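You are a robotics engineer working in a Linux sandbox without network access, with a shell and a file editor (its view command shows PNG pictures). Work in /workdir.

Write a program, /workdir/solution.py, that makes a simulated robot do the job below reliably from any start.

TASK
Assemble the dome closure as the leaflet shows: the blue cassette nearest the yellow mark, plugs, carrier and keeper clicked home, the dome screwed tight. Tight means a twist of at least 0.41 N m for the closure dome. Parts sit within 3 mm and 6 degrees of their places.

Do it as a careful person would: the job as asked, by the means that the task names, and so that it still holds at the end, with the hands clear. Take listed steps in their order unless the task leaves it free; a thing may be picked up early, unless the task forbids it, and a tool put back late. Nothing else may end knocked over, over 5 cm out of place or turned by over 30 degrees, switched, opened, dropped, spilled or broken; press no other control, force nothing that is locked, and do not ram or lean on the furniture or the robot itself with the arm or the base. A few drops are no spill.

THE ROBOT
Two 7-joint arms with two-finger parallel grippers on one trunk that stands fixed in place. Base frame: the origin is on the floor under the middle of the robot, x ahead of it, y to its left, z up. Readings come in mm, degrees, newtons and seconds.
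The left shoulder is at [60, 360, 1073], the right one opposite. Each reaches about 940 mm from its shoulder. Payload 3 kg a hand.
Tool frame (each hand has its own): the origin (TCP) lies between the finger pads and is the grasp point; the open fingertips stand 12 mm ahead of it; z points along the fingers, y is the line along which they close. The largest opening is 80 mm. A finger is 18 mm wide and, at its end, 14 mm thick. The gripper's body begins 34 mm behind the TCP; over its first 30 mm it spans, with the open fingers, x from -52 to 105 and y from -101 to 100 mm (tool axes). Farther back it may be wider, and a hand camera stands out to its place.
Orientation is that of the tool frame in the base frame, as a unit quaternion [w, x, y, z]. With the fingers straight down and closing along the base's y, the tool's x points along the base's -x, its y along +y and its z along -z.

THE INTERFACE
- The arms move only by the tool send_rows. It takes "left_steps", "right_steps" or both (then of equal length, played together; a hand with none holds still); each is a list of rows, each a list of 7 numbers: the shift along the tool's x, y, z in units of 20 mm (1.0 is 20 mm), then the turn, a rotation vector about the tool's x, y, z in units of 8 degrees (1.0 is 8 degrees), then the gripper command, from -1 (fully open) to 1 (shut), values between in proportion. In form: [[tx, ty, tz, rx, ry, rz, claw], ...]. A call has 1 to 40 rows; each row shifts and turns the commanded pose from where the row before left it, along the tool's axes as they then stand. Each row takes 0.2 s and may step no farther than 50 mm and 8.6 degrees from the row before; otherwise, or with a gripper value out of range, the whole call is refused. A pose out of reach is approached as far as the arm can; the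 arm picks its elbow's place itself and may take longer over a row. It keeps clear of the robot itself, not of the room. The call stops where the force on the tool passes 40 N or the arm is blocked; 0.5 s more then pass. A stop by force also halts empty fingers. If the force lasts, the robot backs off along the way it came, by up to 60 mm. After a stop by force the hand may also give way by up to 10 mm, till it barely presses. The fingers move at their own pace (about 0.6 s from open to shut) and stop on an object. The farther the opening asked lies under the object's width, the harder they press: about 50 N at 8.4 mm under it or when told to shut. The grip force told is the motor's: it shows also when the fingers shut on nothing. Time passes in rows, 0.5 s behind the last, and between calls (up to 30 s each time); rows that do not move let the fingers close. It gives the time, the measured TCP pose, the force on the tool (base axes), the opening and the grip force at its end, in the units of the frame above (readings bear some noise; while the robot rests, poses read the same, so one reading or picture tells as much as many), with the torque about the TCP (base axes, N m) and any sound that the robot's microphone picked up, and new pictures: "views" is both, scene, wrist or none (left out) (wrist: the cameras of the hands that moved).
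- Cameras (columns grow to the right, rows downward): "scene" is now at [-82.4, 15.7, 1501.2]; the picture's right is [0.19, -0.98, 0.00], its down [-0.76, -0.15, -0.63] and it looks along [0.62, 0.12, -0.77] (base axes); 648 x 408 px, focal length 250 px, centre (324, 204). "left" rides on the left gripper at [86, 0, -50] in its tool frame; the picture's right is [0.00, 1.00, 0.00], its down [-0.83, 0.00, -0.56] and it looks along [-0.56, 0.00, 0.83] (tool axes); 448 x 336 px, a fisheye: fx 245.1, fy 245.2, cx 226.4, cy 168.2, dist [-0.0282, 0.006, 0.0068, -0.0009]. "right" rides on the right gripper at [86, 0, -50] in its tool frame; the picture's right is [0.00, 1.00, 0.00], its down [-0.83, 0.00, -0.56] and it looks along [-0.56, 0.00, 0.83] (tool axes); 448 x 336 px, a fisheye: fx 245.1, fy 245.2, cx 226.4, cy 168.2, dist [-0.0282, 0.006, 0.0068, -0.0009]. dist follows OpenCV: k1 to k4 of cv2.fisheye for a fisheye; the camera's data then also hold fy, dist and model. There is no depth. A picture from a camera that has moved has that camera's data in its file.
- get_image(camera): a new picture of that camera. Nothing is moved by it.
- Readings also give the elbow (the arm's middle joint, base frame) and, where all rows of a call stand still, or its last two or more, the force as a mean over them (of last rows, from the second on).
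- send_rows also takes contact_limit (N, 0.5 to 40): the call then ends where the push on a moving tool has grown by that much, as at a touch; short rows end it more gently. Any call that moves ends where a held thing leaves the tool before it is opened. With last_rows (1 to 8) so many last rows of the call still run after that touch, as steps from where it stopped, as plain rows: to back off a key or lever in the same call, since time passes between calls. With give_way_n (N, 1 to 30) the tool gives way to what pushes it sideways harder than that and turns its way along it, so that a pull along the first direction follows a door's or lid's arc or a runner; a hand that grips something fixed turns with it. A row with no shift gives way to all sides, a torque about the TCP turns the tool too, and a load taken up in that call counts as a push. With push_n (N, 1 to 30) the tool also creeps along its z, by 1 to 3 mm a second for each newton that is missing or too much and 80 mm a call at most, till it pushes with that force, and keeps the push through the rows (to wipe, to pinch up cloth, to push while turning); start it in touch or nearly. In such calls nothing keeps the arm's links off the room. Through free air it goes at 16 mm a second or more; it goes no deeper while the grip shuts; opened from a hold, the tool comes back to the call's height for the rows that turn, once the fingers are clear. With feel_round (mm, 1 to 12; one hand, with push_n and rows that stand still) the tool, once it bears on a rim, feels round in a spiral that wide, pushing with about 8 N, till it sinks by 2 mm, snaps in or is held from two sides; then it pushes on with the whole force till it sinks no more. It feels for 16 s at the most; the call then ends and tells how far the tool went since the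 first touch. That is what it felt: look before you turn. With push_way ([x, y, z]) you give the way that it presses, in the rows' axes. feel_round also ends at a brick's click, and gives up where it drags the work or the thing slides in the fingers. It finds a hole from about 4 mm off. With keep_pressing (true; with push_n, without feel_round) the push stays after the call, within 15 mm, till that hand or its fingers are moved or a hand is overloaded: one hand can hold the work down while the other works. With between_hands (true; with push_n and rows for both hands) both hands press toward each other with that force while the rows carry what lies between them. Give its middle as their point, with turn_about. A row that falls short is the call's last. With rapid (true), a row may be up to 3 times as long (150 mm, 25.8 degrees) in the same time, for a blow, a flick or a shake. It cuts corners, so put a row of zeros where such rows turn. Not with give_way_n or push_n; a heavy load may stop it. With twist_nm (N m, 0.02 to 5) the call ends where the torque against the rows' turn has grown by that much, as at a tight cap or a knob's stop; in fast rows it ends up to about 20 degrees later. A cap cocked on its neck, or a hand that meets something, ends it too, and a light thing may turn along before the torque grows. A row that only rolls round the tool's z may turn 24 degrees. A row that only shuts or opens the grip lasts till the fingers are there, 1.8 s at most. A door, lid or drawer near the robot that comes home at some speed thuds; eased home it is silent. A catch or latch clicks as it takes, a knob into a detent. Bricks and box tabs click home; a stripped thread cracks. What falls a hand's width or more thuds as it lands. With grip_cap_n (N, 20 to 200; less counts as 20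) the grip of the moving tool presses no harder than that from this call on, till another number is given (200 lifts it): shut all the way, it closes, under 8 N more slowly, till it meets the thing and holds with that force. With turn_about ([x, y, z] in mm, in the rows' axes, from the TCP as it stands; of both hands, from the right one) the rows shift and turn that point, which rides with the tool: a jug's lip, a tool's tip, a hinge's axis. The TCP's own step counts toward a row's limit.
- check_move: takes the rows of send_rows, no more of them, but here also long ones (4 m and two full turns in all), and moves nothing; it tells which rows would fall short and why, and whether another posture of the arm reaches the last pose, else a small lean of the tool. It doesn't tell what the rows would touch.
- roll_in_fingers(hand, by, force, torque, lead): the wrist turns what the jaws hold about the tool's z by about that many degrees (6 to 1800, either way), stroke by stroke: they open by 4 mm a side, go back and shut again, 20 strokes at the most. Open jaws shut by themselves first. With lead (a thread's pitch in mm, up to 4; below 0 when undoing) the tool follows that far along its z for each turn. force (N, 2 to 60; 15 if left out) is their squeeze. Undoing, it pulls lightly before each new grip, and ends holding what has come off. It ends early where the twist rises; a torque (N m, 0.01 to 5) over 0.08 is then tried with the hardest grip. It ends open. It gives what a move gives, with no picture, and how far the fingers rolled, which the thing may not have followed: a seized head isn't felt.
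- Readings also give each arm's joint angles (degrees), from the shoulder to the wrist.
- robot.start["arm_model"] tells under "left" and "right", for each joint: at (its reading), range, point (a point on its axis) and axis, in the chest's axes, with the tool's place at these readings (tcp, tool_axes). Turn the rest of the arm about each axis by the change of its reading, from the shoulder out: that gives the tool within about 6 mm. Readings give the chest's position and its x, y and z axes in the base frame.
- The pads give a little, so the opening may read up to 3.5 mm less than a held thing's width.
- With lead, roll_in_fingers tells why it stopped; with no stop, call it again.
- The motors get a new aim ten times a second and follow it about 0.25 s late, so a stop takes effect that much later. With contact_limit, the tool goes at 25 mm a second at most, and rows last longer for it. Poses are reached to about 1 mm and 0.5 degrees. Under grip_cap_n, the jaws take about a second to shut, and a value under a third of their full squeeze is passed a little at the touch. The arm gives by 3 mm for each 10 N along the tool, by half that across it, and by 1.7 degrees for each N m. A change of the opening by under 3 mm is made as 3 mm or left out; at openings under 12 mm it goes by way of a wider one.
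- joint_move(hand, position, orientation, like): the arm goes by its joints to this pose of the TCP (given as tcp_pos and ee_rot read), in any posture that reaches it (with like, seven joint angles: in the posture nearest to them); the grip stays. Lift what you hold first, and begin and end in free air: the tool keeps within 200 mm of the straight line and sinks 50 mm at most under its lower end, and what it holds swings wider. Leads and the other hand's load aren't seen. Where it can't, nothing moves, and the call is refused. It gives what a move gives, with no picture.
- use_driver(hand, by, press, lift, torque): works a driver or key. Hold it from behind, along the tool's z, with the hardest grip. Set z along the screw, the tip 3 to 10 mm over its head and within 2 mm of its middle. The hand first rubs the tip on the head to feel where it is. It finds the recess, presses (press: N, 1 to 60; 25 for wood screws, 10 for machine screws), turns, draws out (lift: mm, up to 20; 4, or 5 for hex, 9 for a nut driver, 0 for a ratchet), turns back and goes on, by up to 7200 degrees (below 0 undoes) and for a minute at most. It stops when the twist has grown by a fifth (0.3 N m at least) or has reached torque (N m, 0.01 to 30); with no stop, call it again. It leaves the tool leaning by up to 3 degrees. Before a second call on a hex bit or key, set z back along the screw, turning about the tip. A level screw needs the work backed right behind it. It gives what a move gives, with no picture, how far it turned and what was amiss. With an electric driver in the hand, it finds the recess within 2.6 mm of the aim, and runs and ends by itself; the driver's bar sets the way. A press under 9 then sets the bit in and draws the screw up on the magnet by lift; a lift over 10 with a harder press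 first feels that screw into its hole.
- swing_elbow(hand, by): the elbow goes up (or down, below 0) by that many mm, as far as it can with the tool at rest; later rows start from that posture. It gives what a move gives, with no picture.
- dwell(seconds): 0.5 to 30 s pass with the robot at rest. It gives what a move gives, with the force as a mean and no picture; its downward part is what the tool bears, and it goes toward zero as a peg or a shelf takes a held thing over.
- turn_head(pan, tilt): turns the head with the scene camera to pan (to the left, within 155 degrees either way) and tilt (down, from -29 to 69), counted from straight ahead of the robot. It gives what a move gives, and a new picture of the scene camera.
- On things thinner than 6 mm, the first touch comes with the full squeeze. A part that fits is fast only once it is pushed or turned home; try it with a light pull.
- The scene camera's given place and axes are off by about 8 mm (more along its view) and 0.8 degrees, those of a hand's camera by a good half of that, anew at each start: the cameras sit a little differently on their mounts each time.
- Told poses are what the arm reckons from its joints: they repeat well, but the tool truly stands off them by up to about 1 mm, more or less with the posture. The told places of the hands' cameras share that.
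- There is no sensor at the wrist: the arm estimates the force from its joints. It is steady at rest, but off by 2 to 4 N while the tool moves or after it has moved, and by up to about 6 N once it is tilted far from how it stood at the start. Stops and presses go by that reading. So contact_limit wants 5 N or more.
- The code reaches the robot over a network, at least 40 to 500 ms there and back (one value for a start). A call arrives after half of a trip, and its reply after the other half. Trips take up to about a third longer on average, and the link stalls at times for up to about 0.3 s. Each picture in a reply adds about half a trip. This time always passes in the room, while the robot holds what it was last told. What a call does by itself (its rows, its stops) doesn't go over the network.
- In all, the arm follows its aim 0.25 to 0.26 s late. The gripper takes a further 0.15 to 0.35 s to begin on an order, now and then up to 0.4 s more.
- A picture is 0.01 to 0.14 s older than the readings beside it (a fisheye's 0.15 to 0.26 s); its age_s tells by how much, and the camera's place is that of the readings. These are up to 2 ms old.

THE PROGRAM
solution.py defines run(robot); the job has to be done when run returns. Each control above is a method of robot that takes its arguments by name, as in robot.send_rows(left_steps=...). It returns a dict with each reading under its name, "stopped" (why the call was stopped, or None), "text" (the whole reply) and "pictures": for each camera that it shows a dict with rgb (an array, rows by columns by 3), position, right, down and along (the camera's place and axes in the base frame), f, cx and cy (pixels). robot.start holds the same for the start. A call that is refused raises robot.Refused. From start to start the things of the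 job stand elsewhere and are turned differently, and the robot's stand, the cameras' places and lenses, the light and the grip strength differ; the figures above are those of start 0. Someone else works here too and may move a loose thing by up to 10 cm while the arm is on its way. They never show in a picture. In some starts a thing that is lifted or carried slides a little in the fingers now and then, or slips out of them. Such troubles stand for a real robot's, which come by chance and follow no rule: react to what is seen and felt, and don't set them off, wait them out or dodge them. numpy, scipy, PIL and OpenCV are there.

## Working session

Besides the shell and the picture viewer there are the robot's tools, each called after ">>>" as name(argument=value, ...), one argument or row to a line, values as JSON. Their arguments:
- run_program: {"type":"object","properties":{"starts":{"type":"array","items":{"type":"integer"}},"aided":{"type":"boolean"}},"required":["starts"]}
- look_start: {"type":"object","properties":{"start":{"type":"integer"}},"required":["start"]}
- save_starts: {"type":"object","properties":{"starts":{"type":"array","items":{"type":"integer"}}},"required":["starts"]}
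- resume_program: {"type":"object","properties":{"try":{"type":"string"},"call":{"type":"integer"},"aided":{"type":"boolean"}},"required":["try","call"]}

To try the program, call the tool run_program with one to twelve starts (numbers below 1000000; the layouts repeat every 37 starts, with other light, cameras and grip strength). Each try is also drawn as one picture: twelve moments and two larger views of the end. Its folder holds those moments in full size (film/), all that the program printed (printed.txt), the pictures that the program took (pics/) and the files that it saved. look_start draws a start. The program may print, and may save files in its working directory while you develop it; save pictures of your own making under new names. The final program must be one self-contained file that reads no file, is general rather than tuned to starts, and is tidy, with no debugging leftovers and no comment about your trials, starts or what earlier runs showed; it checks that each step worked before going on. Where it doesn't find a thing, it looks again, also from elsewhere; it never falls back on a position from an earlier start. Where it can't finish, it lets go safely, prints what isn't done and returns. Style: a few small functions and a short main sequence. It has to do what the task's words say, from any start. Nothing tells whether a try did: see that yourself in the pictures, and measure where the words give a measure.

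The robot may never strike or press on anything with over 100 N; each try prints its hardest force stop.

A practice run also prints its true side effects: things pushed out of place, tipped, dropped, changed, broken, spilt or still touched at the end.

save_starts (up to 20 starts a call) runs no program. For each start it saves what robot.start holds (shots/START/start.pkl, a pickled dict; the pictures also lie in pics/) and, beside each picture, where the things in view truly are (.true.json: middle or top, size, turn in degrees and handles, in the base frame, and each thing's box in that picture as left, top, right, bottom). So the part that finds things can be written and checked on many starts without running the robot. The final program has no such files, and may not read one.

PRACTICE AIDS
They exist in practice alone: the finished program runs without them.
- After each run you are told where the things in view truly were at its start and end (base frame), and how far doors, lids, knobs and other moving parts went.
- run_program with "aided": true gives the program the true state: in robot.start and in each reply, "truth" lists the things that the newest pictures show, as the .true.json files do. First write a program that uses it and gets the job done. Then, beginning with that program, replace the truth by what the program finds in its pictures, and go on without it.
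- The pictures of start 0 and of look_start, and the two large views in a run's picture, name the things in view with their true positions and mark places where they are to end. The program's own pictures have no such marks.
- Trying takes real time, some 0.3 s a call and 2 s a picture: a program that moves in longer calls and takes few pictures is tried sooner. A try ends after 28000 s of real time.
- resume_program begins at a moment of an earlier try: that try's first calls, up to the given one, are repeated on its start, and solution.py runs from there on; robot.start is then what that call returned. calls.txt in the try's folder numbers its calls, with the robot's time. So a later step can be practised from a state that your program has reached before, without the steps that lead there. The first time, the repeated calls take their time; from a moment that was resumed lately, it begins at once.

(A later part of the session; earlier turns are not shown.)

```bash
cd /workdir/dev; cat p50*.py p55*.py p57*.py
```

```text
# ---------------------------------------------------------------- ways to hold and move a part

# A grip's pose is the tool's, in the part's frame. A kind of part may be put down in its 'rests' and may also
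# have fallen into its 'falls'; let go in one of its 'tips', it sinks onto a rest. It looks the same in all its 'likes'.
# Counted up from its seat, it enters at 'entry', has room for the fingers at 'drop', and is guided from 'catch'.
# One that clicks home has a 'press': the fingertips on its top.
Grip = namedtuple("Grip", "pose width opening cost")
Kind = namedtuple("Kind", "shape rests falls likes grips entry drop catch press tips",
                  defaults=([], [np.eye(4)], [], 0, 0, 0, None, []))
Way = namedtuple("Way", "cost arm grip tool angles")
Move = namedtuple("Move", "cost pick goal")


def grips(frame, width, opening, pitches, cost=0.0):
    """Grips that close along the frame's y, pitched about it; below 0 the camera is on the lower side."""
    return [Grip(frame @ turn(y=pitch) @ DOWN, width, opening, cost + abs(pitch) / 500) for pitch in pitches]


UPRIGHT, ACROSS, ENDWISE, HALF_TURN = np.eye(4), turn(z=90), turn(x=-90), turn(z=180)
ROUND, TWO_WAY = [turn(z=angle) for angle in range(0, 360, 15)], [UPRIGHT, HALF_TURN]
EITHER_END = TWO_WAY + [shift(z=79.8) @ turn(x=180) @ like for like in TWO_WAY]
KINDS = {
    "leaflet": Kind(LEAFLET, [turn(x=-29.5)]),
    "stand": Kind(STAND, [UPRIGHT], [], TWO_WAY),
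    "base": Kind(BASE, [UPRIGHT], [], TWO_WAY,
                 grips(shift(85, 0, 20), 22, 42, [50, 55]) + grips(shift(-85, 0, 20), 22, 42, [-10, -19, -32])),
    "ring": Kind(RING, [UPRIGHT], [], ROUND,
                 grips(shift(0, 46, 13.7), 6, 26, [0]) + grips(shift(0, 46, 16), 6, 26, [25], 0.5), entry=28, drop=28),
    "plug": Kind(PLUG, [shift(z=7.9) @ turn(y=90)], [UPRIGHT, shift(z=21.1) @ turn(y=180)], ROUND,
                 grips(shift(z=22), 15.8, 32, [-45, 0]) +
                 grips(shift(z=14.5), 15.8, 32, [-65, -90, 90, 115, 135, -132], 0.2) +
                 grips(shift(z=10.5) @ ENDWISE, 21.3, 38, [0], 0.3) +
                 grips(shift(z=10.5) @ ENDWISE @ HALF_TURN, 21.3, 38, [0], 0.3),
                 entry=7, drop=3, catch=4, press=Grip(shift(z=33.7) @ DOWN, 1, 0, 0), tips=[turn(y=112)]),
    "carrier": Kind(CARRIER, [shift(z=15) @ turn(x=90), UPRIGHT], [shift(z=29) @ turn(y=90)], TWO_WAY,
                    grips(shift(z=57) @ ACROSS, 58, 76, [-45, 0]) +
                    grips(shift(z=30) @ ACROSS, 58, 76, [-65, -90, 90, 115, 135]) +
                    grips(shift(0, 6, 4.8) @ ENDWISE, 9.5, 26, [0, 30], 0.3) +
                    grips(shift(0, 6, 4.8) @ ENDWISE @ HALF_TURN, 9.5, 26, [0, 30], 0.3),
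                    entry=8, catch=8.5, press=Grip(shift(z=79.8) @ ACROSS @ DOWN, 38, 38, 0)),
    "cassette": Kind(CASSETTE, [UPRIGHT, shift(z=3) @ turn(x=90)], [shift(z=8), shift(z=24.5) @ turn(y=90)], EITHER_END,
                     grips(shift(0, -6, 74) @ ACROSS, 49, 64, [0]) + grips(shift(0, 6, 74) @ ACROSS, 49, 64, [0]) +
                     grips(shift(0, 12, 80) @ ACROSS, 49, 64, [-45], 0.5) + grips(shift(0, 11, 40) @ ACROSS, 49, 64, [-90]) +
                     grips(shift(-22, 0, 40), 6, 26, [-90], 1.0) + grips(shift(z=74), 6, 26, [0], 2.5) +
                     grips(shift(0, 11, 70) @ ACROSS, 49, 60, [-90], 0.6),
                     entry=58, catch=12, tips=[turn(x=20) @ turn(y=90)]),
    "keeper": Kind(KEEPER, [UPRIGHT, shift(z=15.4) @ turn(x=90)], [], TWO_WAY,
                   grips(shift(z=13.7), 31, 48, [0, 20, 40]) + grips(shift(z=13.7) @ ACROSS, 56, 74, [0, 20, 40], 0.1) +
                   grips(shift(z=7) @ ACROSS, 56, 74, [-45, -90, -127], 1.0),
                   entry=12, catch=4.5, press=Grip(shift(z=25.9) @ ACROSS @ DOWN, 16, 16, 0), tips=[turn(x=97)]),
    "dome": Kind(DOME, [UPRIGHT, shift(z=47) @ turn(y=90)], [], ROUND,
                 grips(shift(z=143.7), 46, 62, [0]) + grips(shift(z=146.5), 46, 62, [-25, -45, -65]) +
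                 grips(shift(-8, 0, 141), 46, 62, [-90], 0.3) + grips(shift(0, 45.3, 1), 3.5, 24, [120, 135, 150], 1.5),
                 entry=100, catch=9),
}
TAN, BLACK, GREY, WHITE = (0, 0, 0), (-0.27, -0.08, 0.2), (-0.05, -0.09, 0.18), (0.08, -0.07, 0.15)
RED, ORANGE, GREEN, BLUE = (-0.14, 0.7, 0.07), (-0.12, 0.4, -0.18), (-0.16, -0.5, -0.19), (-0.18, -0.4, 0.55)


class Thing:
    """One of the things on the table; its seat is its assembled pose in the base's frame."""

    def __init__(self, things, name, kind, colour, seat=None):
        self.things, self.name, self.kind, self.colour, self.seat = things, name, KINDS[kind], colour, seat
        self.shape, self.pose, self.mounted, self.grip, self.in_hand = self.kind.shape, None, {}, None, None
        self.astray, self.misses = False, 0  # whether it may have fallen; how often in a row a hand has failed to take it
        things.append(self)

    @property
    def others(self):
        return [t for t in self.things if t not in self.pieces and t.pose is not None]

    @property
    def pieces(self):
        """The thing and all that is mounted on it, with their poses in its frame."""
        return {self: UPRIGHT, **self.mounted}

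    @property
    def middle(self):
        return apply(self.pose, self.shape.mid)

    def put(self, pose):
        for piece, offset in self.pieces.items():
            piece.pose = pose @ offset

    def supposing(self, pose, question):
        """The answer to a question if the thing had this pose."""
        before = self.pose
        self.put(pose)
        answer = question()
        self.put(before)
        return answer


def off_table(tool, opening):
    """The tool pose, raised as far as its fingertips need."""
    corners = list(product((-9, 9), (-opening / 2 - 14, opening / 2 + 14), [12.2]))
    return lifted(tool, max(TABLE + 1.5 - apply(tool, corners)[:, 2].min(), 0))


def workable(arm, tool):
    """Whether the wrist is clear of both shoulders, and the hand's lean and its jaws' slant suit its height."""
    height, (x, y, _) = tool[2, 3] - TABLE, apply(tool, -200 * UP)
    own, other = (np.hypot(x - 60, y - 360 * side) for side in (arm.outward, -arm.outward))
    return own > 190 and other > 260 and \
        lean(tool) < (92 if height > 120 else 68) and abs(tool[2, 1]) < (0.72 if height > 35 else 0.15)


def best_way(arm, thing, grip, tools, opening, rise):
    """Of these tool poses, the one that the arm can come to and leave most easily, and has tried least; None if none."""
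    tools = np.array([off_table(t, opening) for t in tools if workable(arm, t)])
    if not len(tools):
        return None
    angles, strain = arm.chain.postures(tools)
    if np.isfinite(strain).any():
        near = np.concatenate([tools @ shift(z=-50), lifted(tools, rise)])
        strain = np.maximum(strain, arm.chain.solve(near, np.tile(angles, (2, 1)))[1].reshape(2, -1).max(0))
    for tool in arm.tried:
        strain += 0.5 * (apart(tools, tool) < 50) + 0.3 * (np.linalg.norm((tools - tool)[:, :3, 3], axis=1) < 50)
    others, best = [t for t in arm.things if t is not thing], None
    for k in np.argsort(strain)[:np.isfinite(strain).sum()]:
        if best and best.cost < strain[k] + 0.1:
            break
        tool, joints = tools[k], arm.chain.forward(angles[k:k + 1])[1][0]
        room = min(clearance(others, tool, opening, joints), clearance(others, tool, grip.width - 1) + 0.5)
        for pose in (tool @ shift(z=-25), tool @ shift(z=-50), lifted(tool, 40)):
            room = min(room, clearance(others, pose, opening)) if room > 0 else room
        cost = strain[k] + 2 / (1 + max(room, 0)) + abs(tool[2, 1])
        if room > 0 and (not best or cost < best.cost):
            best = Way(cost, arm, grip, tool, angles[k])
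    return best


def easiest(arms, thing, grip, tools, rise):
    """The best way of any of the arms to one of these tool poses; None if none."""
    ways = (best_way(arm, thing, grip, tools, grip.opening, rise) for arm in arms)
    return min(filter(None, ways), key=lambda way: way.cost, default=None)


def pickups(arms, thing, pose, skews=(0,)):
    """The ways to take hold of the thing where it has this pose."""
    found = (best_way(arm, thing, grip, [pose @ like @ grip.pose @ turn(z=skew)
                                         for like, skew in product(thing.kind.likes, skews)], grip.opening, 40)
             for arm in arms for grip in thing.kind.grips)
    return sorted(filter(None, found), key=lambda way: way.cost + way.grip.cost)


def placing(arm, thing, grip, in_hand, goal, hover=30):
    """The best way to set the thing at the goal, in any of its like turns."""
    tools = [goal @ like @ inv(in_hand) for like in thing.kind.likes]
    return best_way(arm, thing, grip, tools, grip.width + 10, thing.kind.entry + 20 if goal[2, 3] > TABLE + 35 else hover)


def cheapest_move(picks, thing, pose, goal):
    best = None
    for pick in picks:
        cost = pick.cost + pick.grip.cost
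        if best and best.cost < cost + 0.1:
            break
        place = placing(pick.arm, thing, pick.grip, inv(pick.tool) @ pose, goal)
        if place and (not best or cost + place.cost < best.cost):
            best = Move(cost + place.cost, pick, goal)
    return best


def stages(thing, spots):
    """Poses in which to put the thing down for a new grip: roomy and near ones first."""
    points = np.c_[spots, np.full(len(spots), TABLE + 12)]
    room = np.min([t.shape.distance(apply(inv(t.pose), points)) for t in thing.others], axis=0)
    merit, places = np.minimum(room - thing.shape.half.max(), 60) - 0.2 * np.linalg.norm(spots - [520, 0], axis=1), []
    for _ in range(6):
        places.append(spots[merit.argmax()])
        merit[np.linalg.norm(spots - places[-1], axis=1) < 70] = -np.inf
    for rests, (x, y) in product((thing.kind.rests, thing.kind.tips), places):
        for rest, yaw in product(rests, (0, 45, -45, 90, -90, 180)):
            centred = thing.shape.grounded(shift(*-apply(rest, thing.shape.mid)) @ rest)
            top = np.degrees(np.arctan2(rest[1, 2], rest[0, 2]))
            pose = shift(x, y) @ turn(z=180 - top + yaw) @ centred
            if all(thing.shape.gap(pose, t.shape, t.pose, 12) >= 12 for t in thing.others):
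                yield pose


def plan(arms, thing, seat, stages):
    """The next move for the thing: to its seat, or else to one of the stages, where it can be taken better."""
    picks = pickups(arms, thing, thing.pose)
    best, makeshifts = cheapest_move(picks, thing, thing.pose, seat), []
    if not picks and thing.shape is not CASSETTE:  # jaws that come askew turn a part straight, unless it is thin
        picks = [way for way in pickups(arms, thing, thing.pose, skews=(-25, 25))
                 if fingers(way.grip.opening).gap(way.tool, thing.shape, thing.pose) > 0]
    for tried, stage in enumerate(stages if picks else []):
        if best and best.cost < 3 + tried / 3:
            break
        first, rest = cheapest_move(picks, thing, thing.pose, stage), thing.shape.levelled(stage)
        second = first and cheapest_move(pickups(arms, thing, rest), thing, rest, seat)
        makeshifts += [first._replace(cost=first.cost + tried / 10)] if first else []
        if second and (not best or first.cost + second.cost + 0.5 < best.cost):
            best = first._replace(cost=first.cost + second.cost + 0.5)
    return best or min(makeshifts, key=lambda move: move.cost, default=None)


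# ---------------------------------------------------------------- finding things by colour and silhouette

def level_grid(centre, cell, n):
    steps = np.arange(-n, n + 1) * cell
    return centre + np.dstack([*np.meshgrid(steps, steps), np.zeros((2 * n + 1,) * 2)])


def charts(view, thing, grid):
    """Where on the grid the view is free, where it shows the thing's colours, and where the table's."""
    seen = view.sees(grid)
    return seen, view.likeness(grid, *{piece.colour for piece in thing.pieces}) * seen, view.likeness(grid, TAN) * seen


def patches(view, thing, height):
    """Points at this height where the view shows a patch of about the thing's colour and size, with their scores."""
    size = thing.shape.half.max()
    cell = max(size / 4, 5)
    grid = level_grid([*apply(view.pose, 200 * UP)[:2], TABLE + height], cell, int(520 / cell))
    _, colour, table = charts(view, thing, grid)
    within, around, on_table = (cv2.GaussianBlur(chart, (0, 0), spread * size / cell)
                                for chart, spread in ((colour, 0.7), (colour, 1.4), (table, 1.4)))
    blob = (within - around) * (0.1 + on_table)
    peaks = (blob >= cv2.dilate(blob, np.ones((7, 7)))) & (blob > 0.003)
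    return sorted(zip(blob[peaks], grid[peaks]), key=itemgetter(0), reverse=True)[:3]


def silhouette(view, thing, rest, point):
    """The resting poses near the line of sight to the point that fill its colour best, with their scores."""
    cell, eye, mid = thing.shape.cell, view.eye, apply(rest, thing.shape.mid)
    centre = eye + (point - eye) * (eye[2] - TABLE - mid[2]) / (eye[2] - point[2])
    seen, colour, table = charts(view, thing, level_grid(centre, cell, 39))
    gains = np.float32([colour - 0.5 * seen, 0.5 * seen - colour + 0.3 * table])
    cloud = np.vstack([apply(offset, piece.shape.cloud) for piece, offset in thing.pieces.items()])
    poses = [shift(*centre[:2], TABLE) @ turn(z=yaw) @ shift(*-mid[:2]) @ rest for yaw in range(0, 360, 12)]
    stencils = np.zeros((len(poses), 2, 53, 53), np.float32)
    for pose, (inside, around) in zip(poses, stencils):
        rays = apply(pose, cloud) - eye
        x, y, _ = np.rint((eye - centre + rays * (centre[2] - eye[2]) / np.minimum(rays[:, 2:], -1)) / cell).T
        keep = np.maximum(np.abs(x), np.abs(y)) <= 26
        inside[26 + y[keep].astype(int), 26 + x[keep].astype(int)] = 1
        filled = cv2.dilate(inside, np.ones((3, 3)))
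        inside[:], around[:] = cv2.erode(filled, np.ones((3, 3))), cv2.dilate(filled, np.ones((7, 7))) - filled
    stencils /= stencils.sum((2, 3), keepdims=True) + 1
    scores = irfft2((rfft2(gains, (80, 80)) * rfft2(stencils, (80, 80)).conj()).sum(1))[:, :27, :27]
    tops = scores.max((1, 2))
    peaks = [k for k in np.argsort(-tops) if tops[k] >= max(tops[k - 1], tops[(k + 1) % len(tops)], tops.max() - 0.15)]
    return [(tops[k], shift(*(np.array(cv2.minMaxLoc(scores[k])[3]) - 13) * cell) @ poses[k]) for k in peaks[:3]]


def measure(views, thing, pose, slack, frame=None, search=16):
    """Fits the thing, with all that is mounted on it, to the views; its slack counts along the base's axes or frame's."""
    pieces = thing.pieces.items()
    sights = [(view.toward(thing, *((p.shape, pose @ o) for p, o in pieces if p is not piece)), piece.shape, offset)
              for view in views for piece, offset in pieces]
    return refine(sights, pose, shift(*apply(pose, thing.shape.mid)) if frame is None else frame, slack, search)


def guesses(views, thing, rest):
    """Distinct poses in this rest whose silhouettes match in one of the views, with their scores; the best first."""
    shape, found, kept = thing.shape, [], []
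    for view in views:
        for _, point in patches(view, thing, shape.half.min()):
            score, pose = silhouette(view, thing, rest, point)[0]
            found += silhouette(view, thing, rest, apply(pose, shape.mid)) if score > 0.3 else []
    for score, pose in sorted(found, key=lambda f: -f[0]):
        middle, end = apply(pose, [shape.mid, shape.mid + shape.half * (UP if thing.kind.likes is ROUND else 1)])
        free = all(t.shape.distance(apply(inv(t.pose), middle)) > 0.7 * shape.half.min() for t in thing.others)
        if free and sum(np.abs(end - k).max() < 3 * shape.cell for k in kept) < 2:
            kept.append(end)
            yield score, pose


def sheet_guesses(views, thing, rest):
    """Likewise for the leaflet: a white sheet that faces the robot, with the table before it."""
    across = range(-195, 196, 65)
    cues = [(apply(rest, list(product(across, [0], (15, 100, 187, 290)))), WHITE, 2),
            (apply(rest, list(product((-230, 230), [0], (60, 150, 240)))), WHITE, -0.5),
            (np.array(list(product(across, [-18], [0]))), TAN, 1)]
    poses = np.array([turn(z=bearing - 90) @ shift(0, far, TABLE) @ turn(z=yaw)
                      for bearing, far, yaw in product(range(-50, 51, 2), range(600, 1150, 25), range(-56, 57, 7))])
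    scores = np.zeros(len(poses))
    for view, (points, colour, weight) in product(views, cues):
        points = points @ poses[:, :3, :3].transpose(0, 2, 1) + poses[:, None, :3, 3]
        scores += weight * np.mean((view.likeness(points, colour) - 0.5) * view.sees(points), axis=1) / len(views)
    return ((scores[k], poses[k] @ rest) for k in np.argsort(-scores))


def candidates(views, thing):
    """The best guesses for each way in which the thing may rest, with their scores; the best first."""
    guess, views = sheet_guesses if thing.shape is LEAFLET else guesses, [view.toward(thing) for view in views]
    return sorted((g for rest in thing.kind.rests + thing.kind.falls for g in islice(guess(views, thing, rest), 10)),
                  key=itemgetter(0), reverse=True)


def find(views, thing):
    """Looks for the thing anywhere within reach in these views; returns whether it is found."""
    fits, doubt, last, poses = [], 1.5 + thing.shape.cell, thing.pose, candidates(views, thing)
    for score, pose in poses + ([] if last is None else [(poses[0][0] if poses else 0, last)]):
        if fits and score < fits[0][0] - 0.3:
            continue
        fit = measure(views, thing, pose, [doubt, doubt, 0.5, 0.3, 0.3, 5])
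        moved = 0 if last is None else min(np.linalg.norm((fit.pose - last)[:2, 3]), 200)
        if fit.quality > 0.4 and fit.pose[0, 3] > 180 and np.hypot(*fit.pose[:2, 3]) < 1150:
            fits.append((score, 0.3 * score + fit.quality + 0.15 * np.log(fit.count) - moved / 1000, fit))
    if fits:
        fit = max(fits, key=lambda f: f[1])[2]
        likes = fit.pose @ np.array([turn(z=a) for a in range(360)] if thing.kind.likes is ROUND else thing.kind.likes)
        like = fit.pose if last is None else min(likes, key=lambda p: np.linalg.norm(turn_between(last, p)))
        note(thing.name, 'found', fit._replace(pose=like), last)
        thing.put(like)
    return bool(fits)


# ---------------------------------------------------------------- finding a part that has fallen and lies anyhow

def hints(views, thing):
    """Distinct places where the views show the thing's colour, on the table or on other things; the best first."""
    found = [patch for view in views for height in (20, 55) for patch in patches(view.only_for(thing), thing, height)]
    kept = []
    for _, point in sorted(found, key=itemgetter(0), reverse=True):
        if 200 < point[0] < 1000 and all(np.linalg.norm((point - other)[:2]) > 50 for other in kept):
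            kept.append(point)
    return kept


def cover(views, thing, poses):
    """For each pose, how much more of the thing's colour than of others its silhouettes cover."""
    points, normals = (v @ poses[:, :3, :3].transpose(0, 2, 1) for v in thing.shape.facets)
    points, total = points + poses[:, None, :3, 3], 0
    for view in views:
        far = np.linalg.norm(points - view.eye, axis=-1)
        area = np.abs((normals * (points - view.eye)).sum(-1)) / far * (500 / far) ** 2
        total += np.mean(area * (view.likeness(points, thing.colour) - 0.5) * view.sees(points), axis=1) / len(views)
    return total - np.maximum(TABLE - points[..., 2].min(1), 0) / 100


def tumbled(views, thing, point):
    """The poses near the point that cover best: many random ones are varied ever less, and thinned out."""
    rng, size, centring = np.random.default_rng(0), thing.shape.half.max(), shift(*-thing.shape.mid)

    def jolted(poses, millimetres, degrees):
        moves = np.tile(np.eye(4), (len(poses), 1, 1))
        moves[:, :3, 3] = rng.normal(size=(len(poses), 3)) * millimetres
        moves[:, :3, :3] = Rotation.from_rotvec(rng.normal(size=(len(poses), 3)) * degrees, degrees=True).as_matrix()
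        return poses @ moves

    poses = jolted(np.tile(shift(*point[:2], TABLE + 15 + size / 2), (1200, 1, 1)), 16, 150)
    for scale in np.geomspace(1, 0.08, 8):
        scores = cover(views, thing, poses @ centring)
        for _ in range(10):
            tries = jolted(poses, scale * (4 + size / 8), scale * 18)
            new = cover(views, thing, tries @ centring)
            poses[new > scores], scores = tries[new > scores], np.maximum(new, scores)
        poses = poses[np.argsort(-scores)[:len(poses) // 2 + 6]]
    return poses @ centring


def steadiness(thing, pose):
    """A bonus for a pose that is level, and one for lying flat on the table or against another thing."""
    level = np.abs(pose[2, :3]).max() > 0.9997
    flat = level and apart(thing.shape.grounded(pose), pose) < 1
    return 0.05 * level + 0.18 * (flat or any(thing.shape.gap(pose, t.shape, t.pose, 4) < 4 for t in thing.others))


def find_fallen(views, thing, point):
    """Looks for the thing near the point in views from several sides; returns whether it is found."""
    masked, last, fits = [view.only_for(thing) for view in views], thing.pose, []
    for pose in tumbled(masked, thing, point):
        pose = pose @ shift(z=8) @ turn(x=180) if thing.shape is RING and pose[2, 2] < 0 else pose
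        level = thing.shape.levelled(pose)
        for start, rise, tilt in ((pose, 4, 7), (level, 4, 0.3), (thing.shape.grounded(level), 0.2, 0.3)):
            rough = measure(views, thing, start, [3, 3, rise, tilt, tilt, 7])
            fits.append(measure(views, thing, rough.pose, [2, 2, rise, tilt, tilt, 6], search=8))
    if find(views, thing):
        fits.append(measure(views, thing, thing.pose, FLAT, search=0))
    covers = cover(masked, thing, np.array([fit.pose for fit in fits]))
    merits = [fit.quality + 0.2 * np.log(fit.count + 1) + steadiness(thing, fit.pose) for fit in fits]
    best = np.argmax(merits + 0.5 * covers / np.abs(covers).max(initial=0.01))
    note(thing.name, f'fallen c{covers[best]:.2f} {best}/{len(fits)}', fits[best], None)
    found = fits[best].quality > 0.35 and covers[best] > 0.05
    thing.pose = fits[best].pose if found else last
    return found
```

```bash
cd /workdir/dev; cat p60*.py p70*.py
```

```text
# ---------------------------------------------------------------- keeping track of the table

SLOTS = [shift(0, y, 8) for y in (-42, 0, 42)]
LOOKOUTS = [[(370, 200, 0), (700, 200, 0)], [(520, 60, -45), (600, 420, 30)],
            [(740, 100, -20), (400, 420, 70)], [(330, 100, -100)]]
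STANCES = [(-20, 200), (60, 200), (-20, 320), (110, 320), (240, 320)]  # how far back from a point, and how high


class Bench:
    """The arms and the things; the parts are listed in the leaflet's order."""

    def __init__(self, robot):
        things = self.things = []
        self.arms = [Arm(robot, side, things) for side in ("left", "right")]
        self.leaflet = Thing(things, "leaflet", "leaflet", WHITE)
        self.base = Thing(things, "base", "base", BLACK)
        self.dome = Thing(things, "dome", "dome", BLACK, shift(z=41))
        self.cassettes = [Thing(things, f"{name} cassette", "cassette", colour, shift(0, y, 54))
                          for name, colour, y in (("green", GREEN, 9), ("orange", ORANGE, 0), ("blue", BLUE, -9))]
        self.stand = Thing(things, "stand", "stand", BLACK)
        self.carrier = Thing(things, "carrier", "carrier", GREY, shift(z=44.3))
        self.ring = Thing(things, "ring", "ring", ORANGE, shift(z=24))
        self.keeper = Thing(things, "keeper", "keeper", WHITE, shift(z=124.3))
        self.plugs = [Thing(things, f"{name} plug", "plug", RED, shift(0, y, 44.3))
                      for name, y in (("first", 29), ("second", -29))]
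        self.parts = [self.ring, *self.plugs, self.carrier, *self.cassettes, self.keeper, self.dome]
        self.stand.mounted, self.spots = dict(zip(self.cassettes, SLOTS)), None

    def go(self, way, goal):
        """Takes the way's arm to the goal, with the other one out of its way."""
        for arm in self.arms:
            if arm is not way.arm:
                arm.park()
        way.arm.tried.append(way.tool)
        way.arm.travel(goal, way.angles)

    def start_afresh(self):
        """Forgets which tool poses have been tried."""
        for arm in self.arms:
            arm.tried.clear()

    @property
    def free_arms(self):
        return [arm for arm in self.arms if not arm.load]

    def look_at(self, point, headings=range(0, 360, 15), stances=STANCES):
        """A picture from as nearly above the point as a hand can easily get."""
        ways = []
        for rank, (back, height) in enumerate(stances):
            tools = [shift(*point[:2], TABLE + height) @ turn(z=heading) @ shift(-back) @ DOWN for heading in headings]
            for way in filter(None, (best_way(arm, None, Grip(None, 80, 80, 0), tools, 80, 0) for arm in self.free_arms)):
                ways.append((way.cost + 2 * rank + np.linalg.norm((way.arm.pose - way.tool)[:3, 3]) / 700, way))
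        if not ways:
            return []
        way = min(ways, key=itemgetter(0))[1]
        self.go(way, way.tool)
        way.arm.grip(80)
        return [way.arm.look()]

    def survey(self, missing):
        """Finds these things, looking from more places and at last from close by while one is missing; returns the views."""
        views = []
        for arm in self.arms:
            arm.park()
        for places in LOOKOUTS:
            for arm in self.free_arms:
                arm.grip(80)
                for x, y, heading in places:
                    arm.travel(shift(x, y * arm.outward, 1060) @ turn(z=heading * arm.outward) @ DOWN)
                    views.append(arm.look())
                arm.park()
            missing = [thing for thing in missing if not find(views, thing)]
            if not missing:
                break
        for thing in (t for t in missing if t is not self.leaflet):
            if not self.hunt(views, thing):
                raise Lost(f"the {thing.name} isn't found")
        return views

    def hunt(self, views, thing):
        """Looks from three sides at each place where the views hint at the thing; returns whether it is found."""
        for point in hints(views, thing)[:3]:
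            around = [view for side in (0, 120, 240) for view in
                      self.look_at(point, range(side - 30, side + 31, 15), STANCES[3 if thing is self.dome else 1:])]
            if find_fallen(around, thing, point) if thing in self.parts else find(around, thing):
                return True
        return False

    def search(self, thing, views=None):
        """Finds a thing again that may have been moved or may have fallen, a cassette perhaps back into a slot."""
        locate = self.hunt if thing.astray else find
        if not locate(views or self.look_at(thing.middle), thing):
            self.survey([thing])
            locate(self.look_at(thing.middle), thing)
        for slot in SLOTS if thing in self.cassettes and abs(thing.pose[2, 2]) > 0.98 else []:
            vacant = all(slot is not taken for taken in self.stand.mounted.values())
            if vacant and np.linalg.norm(apply(self.stand.pose @ slot, CASSETTE.mid) - thing.middle) < 14:
                self.stand.mounted[thing], thing.pose = slot, self.stand.pose @ slot

    def take_stock(self):
        """Finds everything, and the spots between the things where a part may be put down."""
        views = self.survey([thing for thing in self.things if thing not in self.cassettes])
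        self.sort_cassettes(views)
        self.find_mark(views)
        hull = cv2.convexHull(np.float32([t.middle[:2] for t in self.things if t is not self.leaflet]))
        self.spots = np.array([spot for spot in product(range(250, 950, 20), range(-700, 700, 20))
                               if cv2.pointPolygonTest(hull, spot, False) >= 0], float)

    def sort_cassettes(self, views):
        """Tells by their colours which cassette stands in which slot."""
        stand, strip = self.stand, np.array([list(product(range(-18, 19, 6), [0], (72, 76)))], float)

        def match(cassette, slot):
            points = apply(stand.pose @ slot, strip)
            return sum(np.mean(v.likeness(points, cassette.colour) * v.shows(v.project(points))) for v in views)

        order = max(permutations(self.cassettes), key=lambda order: sum(map(match, order, SLOTS)))
        if min(map(match, order, SLOTS)) < 0.2:
            raise Trouble("the cassettes' colours aren't seen")
        stand.mounted = dict(zip(order, SLOTS))
        stand.put(stand.pose)

    def find_mark(self, views):
        """Turns the base's frame so that the yellow mark lies on its -y side."""
        base, mark = self.base, np.array([list(product(range(-8, 9, 2), range(-55, -48), (16, 22)))], float)
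        heading = np.degrees(np.arctan2(base.pose[1, 0], base.pose[0, 0]))

        def yellowness(points):
            shown = (-sample(view.tints, view.project(points))[..., 2] for view in views if view.sees(points).all())
            return max((np.percentile(values, 90) for values in shown), default=0)

        for side in (None, 0, 90, -90):
            if side is not None:
                views = self.look_at(base.middle, heading + side + np.array([-20, 0, 20] if side else [0, 180]))
                base.put(measure(views, base, base.pose, FLAT).pose)
            yellow = [yellowness(apply(base.pose @ flip, mark)) for flip in TWO_WAY]
            note('mark', np.round(yellow, 2))
            if max(yellow) > max(0.25, min(yellow) + 0.18):
                return base.put(base.pose @ TWO_WAY[np.argmax(yellow)])
        raise Trouble("the yellow mark isn't seen")


# ---------------------------------------------------------------- the steps of the job

FLAT = [3, 3, 1, 0.2, 0.2, 3]
FIRM, LOOSE = [0.5, 0.8, 0.5, 0.8, 1.5, 0.8], [4, 0.8, 4, 0.8, 8, 0.8]
BEHIND, ON_TOP = Grip(None, 1, 0, 0), Grip(None, 1, 0, 1)
PROBES = [(0, 0), (1.5, 0), (-1.5, 0), (0, 1.3), (0, -1.3), (3, 0), (-3, 0)]


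def track(view, thing):
    """Corrects the pose of a thing that was seen a moment ago, unless it is hidden."""
    fit = measure([view], thing, thing.pose, FLAT)
    note(thing.name, 'tracked', fit, thing.pose)
    if fit.count > 40:
        if fit.quality < 0.2 or np.linalg.norm(apply(fit.pose, thing.shape.mid) - thing.middle) > 6:
            raise Moved(f"the {thing.name} isn't where it was")
        thing.put(fit.pose)


def check_load(arm, view):
    """Checks that the part is still held, and corrects its pose where it has slid in the fingers."""
    part = arm.load
    if abs(arm.width - part.grip.width + 1) > 3 or arm.width < 1.5:
        raise Trouble(f"the {part.name} isn't held as it should be")
    firm, loose = (measure([view], part, part.pose, slack, arm.pose) for slack in (FIRM, LOOSE))
    note(part.name, 'held', firm, part.pose, arm.pose)
    note(part.name, '  loose', loose, part.pose, arm.pose)
    if firm.count > 30 and max(firm.quality, loose.quality) < 0.35:
        raise Trouble(f"the {part.name} isn't seen in the fingers as it was taken")
    if firm.count > 30 and loose.quality > firm.quality + 0.2:
        part.pose, part.in_hand = loose.pose, inv(arm.pose) @ loose.pose


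def coloured(view, thing, pose):
    """The share of the thing's visible surface that has its colour, if it has this pose."""
    (points, normals), blockers = thing.shape.facets, view.toward(thing, (thing.shape, pose)).blockers
    points = apply(pose, points[~view.hidden(apply(pose, points + 1.5 * normals), blockers)])
    points = points[view.shows(view.project(points))]
    return view.likeness(points, thing.colour).mean() if len(points) else 0


def seated(view, part, seat):
    """Whether the view shows the part in its seat, or just short of it."""
    fit = measure([view], part, seat, [1.5, 1.5, 3, 3, 3, 2])
    note(part.name, 'seated', fit, seat); note('   colour', round(coloured(view, part, fit.pose), 2))
    off = apply(fit.pose, part.shape.mid) - apply(seat, part.shape.mid)
    return fit.quality > 0.33 and coloured(view, part, fit.pose) > 0.35 and \
        np.hypot(*off[:2]) < 3 and off[2] < (8 if part.kind.press else 4)


def reach_for(bench, way, thing):
    """Brings the open fingers round the thing, checking on the way that it stays; returns the grip's pose."""
    arm, grip = way.arm, inv(thing.pose) @ way.tool
    bench.go(way, way.tool @ shift(z=-50))
    arm.grip(way.grip.opening)
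    track(arm.look(), thing)
    tool = off_table(thing.pose @ grip, way.grip.opening)
    grip = inv(thing.pose) @ tool
    arm.move(tool @ shift(z=-25), pace=10, contact_limit=15)
    arm.move(tool, pace=5, contact_limit=12)
    track(arm.look(), thing)
    return thing.pose @ grip


def take(bench, way, part):
    part.misses += 1
    arm, tool = way.arm, reach_for(bench, way, bench.stand if part in bench.stand.mounted else part)
    miss = (inv(arm.pose) @ tool)[:3, 3] * [1, 0, 1]
    arm.grip(0, grip_cap_n=20 if part is bench.ring else 200)
    bench.stand.mounted.pop(part, None)
    for each in bench.arms:
        each.clicked = False
    arm.load, part.grip, part.in_hand, part.astray = part, way.grip, shift(*miss) @ inv(tool) @ part.pose, True
    arm.move(lifted(arm.pose, 45), pace=10)
    check_load(arm, arm.look())
    part.misses = 0


def let_go(arm):
    arm.load = None
    if arm.opening == 0:
        arm.grip(arm.width + 11)
    arm.glide(arm.pose @ shift(z=-50), pace=15)


def put_down(bench, arm, stages, hover=30):
    """Sets the held part on the table, in the first of these poses that the arm can reach."""
    part = arm.load
    way = next(filter(None, (placing(arm, part, part.grip, part.in_hand, stage, hover) for stage in stages)), None)
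    if not way:
        raise Trouble(f"no place to put the {part.name}")
    bench.go(way, lifted(way.tool, hover))
    arm.glide(lifted(way.tool, -1.5), pace=4, contact_limit=6)
    let_go(arm)
    part.pose = way.tool @ part.in_hand


def restage(bench, move, part):
    take(bench, move.pick, part)
    put_down(bench, move.pick.arm, [move.goal])
    part.astray = apart(move.goal, part.shape.levelled(move.goal)) > 1


def hold_lug(bench, hold):
    reach_for(bench, hold, bench.base)
    if abs(hold.arm.grip(0, grip_cap_n=200) - hold.grip.width) > 2:
        raise Trouble("the base's lug isn't held")


def slide_path(base, hold, goal):
    """The poses in which a hand that holds a lug slides the base to the goal; None if the way isn't free."""
    way, yaw, chain = (goal - base.pose)[:3, 3], turn_between(base.pose, goal)[2], hold.arm.chain
    poses = [shift(*way * t) @ base.pose @ turn(z=yaw * t) for t in np.linspace(0, 1, 12)[1:]]
    tools = np.array(poses) @ inv(base.pose) @ hold.tool
    angles, strain = chain.solve(tools, np.tile(hold.angles, (len(tools), 1)))
    free = all(clearance(base.others, tool, hold.grip.opening, joints) > 2 and
               all(base.shape.gap(pose, t.shape, t.pose) >= base.shape.gap(base.pose, t.shape, t.pose, 3)
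                   for t in base.others)
               for pose, tool, joints in zip(poses, tools, chain.forward(angles)[1]))
    return tools if free and strain.max() < 3 else None


def slide_base(bench, suits):
    """Slides the base by a lug to a roomy place that suits; returns whether there is one."""
    base = bench.base
    holds = pickups(bench.arms, base, base.pose)
    goals = sorted(stages(base, bench.spots), key=lambda goal: abs(turn_between(base.pose, goal)[2]) // 50)
    for goal, hold in product(goals, holds):
        path = slide_path(base, hold, goal) if apart(base.pose, goal) > 50 else None
        if path is not None and base.supposing(goal, suits):
            note('SLIDE', hold.arm.side, show(base.pose), show(goal))
            hold_lug(bench, hold)
            hold.arm.move(*path, pace=6)
            base.put(goal)
            let_go(hold.arm)
            bench.start_afresh()
            bench.search(base)
            return True
    return False


def move_aside(bench, part, suits):
    """Moves the part's nearest loose neighbour whose absence suits; returns whether there is one."""
    fixed = {*bench.base.mounted, *bench.stand.pieces, bench.leaflet}
    for thing in sorted(set(part.others) - fixed, key=lambda t: np.linalg.norm(t.middle - part.middle)):
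        if not thing.supposing(lifted(thing.pose, -1000), suits):
            continue
        note('ROOM', thing.name)
        if thing is bench.base and slide_base(bench, suits):
            return True
        picks = [] if thing is bench.base else pickups(bench.arms, thing, thing.pose)
        for move in filter(None, (cheapest_move(picks, thing, thing.pose, stage) for stage in stages(thing, bench.spots))):
            if thing.supposing(move.goal, suits):
                restage(bench, move, thing)
                return True
    return False


def pulls(bench, part):
    """Level moves that take the part to a roomier place, into nothing and not far out; first those that free it."""
    def gap(pull):
        return min(part.shape.gap(shift(*pull) @ part.pose, t.shape, t.pose, 30) for t in part.others)

    def merit(pull):
        squeeze = min(gap(pull * share) - min(gap(0 * pull), 1) for share in (0.1, 0.25, 0.45, 0.7))
        stray = np.linalg.norm(bench.spots - (part.middle + pull)[:2], axis=1).min()
        return gap(pull) + 8 * min(squeeze, 0) - 0.1 * np.linalg.norm(pull) - 0.3 * stray

    moves = np.array([far * like[:3, 0] for far, like in product((40, 75), ROUND)])
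    merits = np.array([merit(pull) for pull in moves])
    good, rest = moves[np.argsort(-merits)[:np.sum(merits > merits.max() - 20)]], part.shape.levelled(part.pose)
    return sorted(good, key=lambda pull: not pickups(bench.arms, part, part.shape.grounded(shift(*pull) @ rest)))


def behind(part, pull, aside):
    """Poses of the shut fingers just behind the part, from which they push it along the pull."""
    frame = shift(*part.middle + 10 * UP) @ turn(z=np.degrees(np.arctan2(pull[1], pull[0])))
    for heading in (0, 90, 180, 270):
        row = (off_table(frame @ shift(-back, aside) @ turn(z=heading) @ DOWN, 0) for back in range(15, 250, 2))
        tool = next(tool for tool in row if clearance([part], tool, 0) > 2)
        if all(clearance(part.others, shift(*pull * share) @ tool, 0) > 0 for share in (0.3, 0.6, 1)):
            yield tool


def drag_way(bench, part):
    """A way to set the shut fingertips behind the part or else on it (None if none), and where to move it."""
    moves, points = pulls(bench, part), apply(part.pose, part.shape.cloud)
    for aside, pull in product(np.array([0, 0.6, -0.6]) * part.shape.half.max(), moves):
        way = easiest(bench.arms, part, BEHIND, list(behind(part, pull, aside)), 50)
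        if way and way.cost < 2.5:
            return way, pull
    top = points[np.argmax(points[:, 2] - np.hypot(*(points - part.middle - 10 * unit(moves[0])).T[:2]))]
    tools = [shift(*top + 13 * UP) @ like @ turn(y=pitch) @ DOWN for like, pitch in product(ROUND, (0, 25))]
    return easiest(bench.arms, part, ON_TOP, tools, 50), moves[0]


def drag(bench, part):
    """Moves the part along with the fingertips; returns whether there is a way to."""
    way, pull = drag_way(bench, part)
    note('DRAG', part.name, pull, way and ('behind' if way.grip is BEHIND else 'top', show(way.tool)))
    if way:
        arm, part.astray, part.misses = way.arm, True, 0
        bench.go(way, lifted(way.tool, 50))
        arm.grip(0)
        if way.grip is ON_TOP:
            arm.glide(lifted(way.tool, -8), pace=4, contact_limit=6)
            arm.glide(shift(*pull) @ arm.pose, pace=4, push_n=8, push_way=(-arm.pose[2, :3]).tolist())
        else:
            arm.glide(way.tool, shift(*pull) @ way.tool, pace=4, contact_limit=10)
        say(arm, 'dragged')
        arm.move(lifted(arm.pose, 60), pace=10)
        part.pose = shift(*pull / 2) @ part.pose
    return bool(way)


def make_room(bench, part):
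    """Moves aside what keeps the hands from the part, or else drags the part out, or else makes room for that."""
    if not (move_aside(bench, part, lambda: pickups(bench.arms, part, part.pose)) or drag(bench, part) or
            move_aside(bench, part, lambda: drag_way(bench, part)[0])):
        raise Trouble(f"no way to take the {part.name}")


def line_up(bench, arm):
    """Brings the held part just over its seat; returns the seat's pose."""
    part, base, kind = arm.load, bench.base, arm.load.kind
    way = placing(arm, part, part.grip, part.in_hand, lifted(base.pose @ part.seat, kind.drop))
    if not way:
        raise Trouble(f"the {part.name} can't be set in as it is held")
    seat = inv(base.pose) @ lifted(way.tool, -kind.drop) @ part.in_hand
    bench.go(way, lifted(way.tool, kind.entry - kind.drop + 28))
    for heights in ([28], [28, 4]):  # a part that has swung is set straight while it is still above its neighbours
        arm.move(*(lifted(base.pose @ seat, kind.entry + h) @ inv(part.in_hand) for h in heights), pace=4, contact_limit=8)
        view = arm.look()
        check_load(arm, view)
        if part is not bench.dome:
            track(view, base)
    return base.pose @ seat


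def press_home(arm):
    """Pushes straight down, harder and harder, till a click is heard."""
    for force in (22, 30):
        if not arm.clicked:
            arm.push(force)
    if not arm.clicked:
        arm.glide(lifted(arm.pose, -18), pace=0.7)
        say(arm, f'shove')


def lower_in(arm, seat):
    """Lowers the held part into its seat, trying a little to each side where it lands on the rim."""
    part, kind = arm.load, arm.load.kind
    axes = unit([np.cross(arm.pose[:3, 1], UP), arm.pose[:3, 1] * [1, 1, 0]])

    def height():
        return (part.pose - seat)[2, 3]

    for probe in PROBES:
        aim = shift(*np.dot(probe, axes)) @ seat @ inv(part.in_hand)
        arm.move(lifted(aim, kind.entry + 3), pace=4)
        if not arm.glide(lifted(aim, -7), pace=3, contact_limit=6):
            raise Trouble(f"the {part.name} meets nothing at its seat")
        say(arm, f'in {probe}'); note('   off', show(inv(seat) @ part.pose))
        if kind.press:
            arm.push(12)
            if height() < kind.catch:
                press_home(arm)
        if arm.clicked or height() < (4 if kind.press else kind.catch):
            return
        arm.move(lifted(arm.pose, kind.entry + 3 - height()), pace=4)
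        check_load(arm, arm.look())
    raise Trouble(f"the {part.name} doesn't go in")


def set_in(bench, arm):
    """Sets the held part into its seat and lets go; returns whether it is heard or seen to be home."""
    part = arm.load
    try:
        seat = line_up(bench, arm)
    except Moved:
        arm.move(lifted(arm.pose, 50))
        bench.search(bench.base)
        seat = line_up(bench, arm)
    if part is bench.ring:
        arm.move(lifted(seat, part.kind.drop) @ inv(part.in_hand), pace=3, contact_limit=6)
    else:
        lower_in(arm, seat)
    let_go(arm)
    part.pose = seat
    return arm.clicked if part.kind.press else seated(arm.look(), part, seat)


def press_on(bench, part, seat):
    """Presses a part that stands in its seat with the fingertips; returns whether it is home."""
    press = part.kind.press
    tools = [seat @ like @ press.pose for like in part.kind.likes]
    way = easiest(bench.arms, part, press, tools, 30)
    if not way:
        raise Trouble(f"no way to press the {part.name} home")
    arm = way.arm
    bench.go(way, lifted(way.tool, 30))
    track(arm.look(), bench.base)
    tool = bench.base.pose @ part.seat @ inv(seat) @ way.tool
    arm.grip(press.opening, grip_cap_n=200)
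    arm.move(lifted(tool, 15), pace=5)
    touched = arm.glide(lifted(tool, -7), pace=3, contact_limit=6)
    if touched:
        press_home(arm)
    home = arm.clicked or touched and (arm.pose - tool)[2, 3] < 2.5
    arm.move(lifted(arm.pose, 40), pace=10)
    return home


def carry(bench, part, seat):
    """Takes a part to its seat, or to a place for a better grip; returns whether it is home."""
    if part.misses > 3 and part not in bench.stand.mounted and drag(bench, part):
        return False
    move = plan(bench.arms, part, seat, stages(part, bench.spots))
    if not move:
        return make_room(bench, part)
    note('PLAN', part.name, move.pick.arm.side, [i for i, g in enumerate(part.kind.grips) if g is move.pick.grip], round(move.cost, 1), 'direct' if move.goal is seat else show(move.goal))
    if move.goal is not seat:
        return restage(bench, move, part)
    take(bench, move.pick, part)
    return set_in(bench, move.pick.arm)


def advance(bench, part):
    """Looks at a part and does what it needs next; returns whether it is home."""
    seat, sought = bench.base.pose @ part.seat, bench.stand if part in bench.stand.mounted else part
    views = bench.look_at(sought.middle)
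    if np.linalg.norm((part.pose - seat)[:2, 3]) < 10 and any(seated(view, part, seat) for view in views):
        home = not part.kind.press or any(arm.clicked for arm in bench.arms) or press_on(bench, part, seat)
    else:
        bench.search(sought, views)
        home = carry(bench, part, lifted(seat, part.kind.drop))
    if home:
        bench.base.mounted[part], part.pose = part.seat, bench.base.pose @ part.seat
    return home


def clear_hands(bench):
    """Sets down whatever is held, from well above since it may have swung in the fingers, and draws the hands back."""
    for arm in sorted(bench.arms, key=lambda arm: -arm.pose[2, 3]):
        if arm.load and arm.grip(0) > 1.5:
            hover = 20 + 2 * arm.load.shape.half.max()
            arm.glide(lifted(arm.pose, hover), pace=5)
            put_down(bench, arm, stages(arm.load, bench.spots), hover)
        elif arm.load or not arm.parked:
            let_go(arm)
        arm.park()


def persist(bench, step, part):
    """Repeats a step till it is done; after a trouble, with free hands and a new look at the base."""
    troubled, losses = False, 0
    bench.start_afresh()
    for _ in range(15):
        try:
            if troubled:
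                clear_hands(bench)
                bench.search(bench.base)
            troubled = False
            if step(bench, part):
                return
        except Trouble as trouble:
            losses += isinstance(trouble, Lost)
            if losses == 2:
                raise
            print(f"{part.name}: {trouble}; trying again")
            for arm in bench.arms: say(arm, 'TROUBLE')
            troubled = True
    raise Trouble(f"the {part.name} keeps failing")
```

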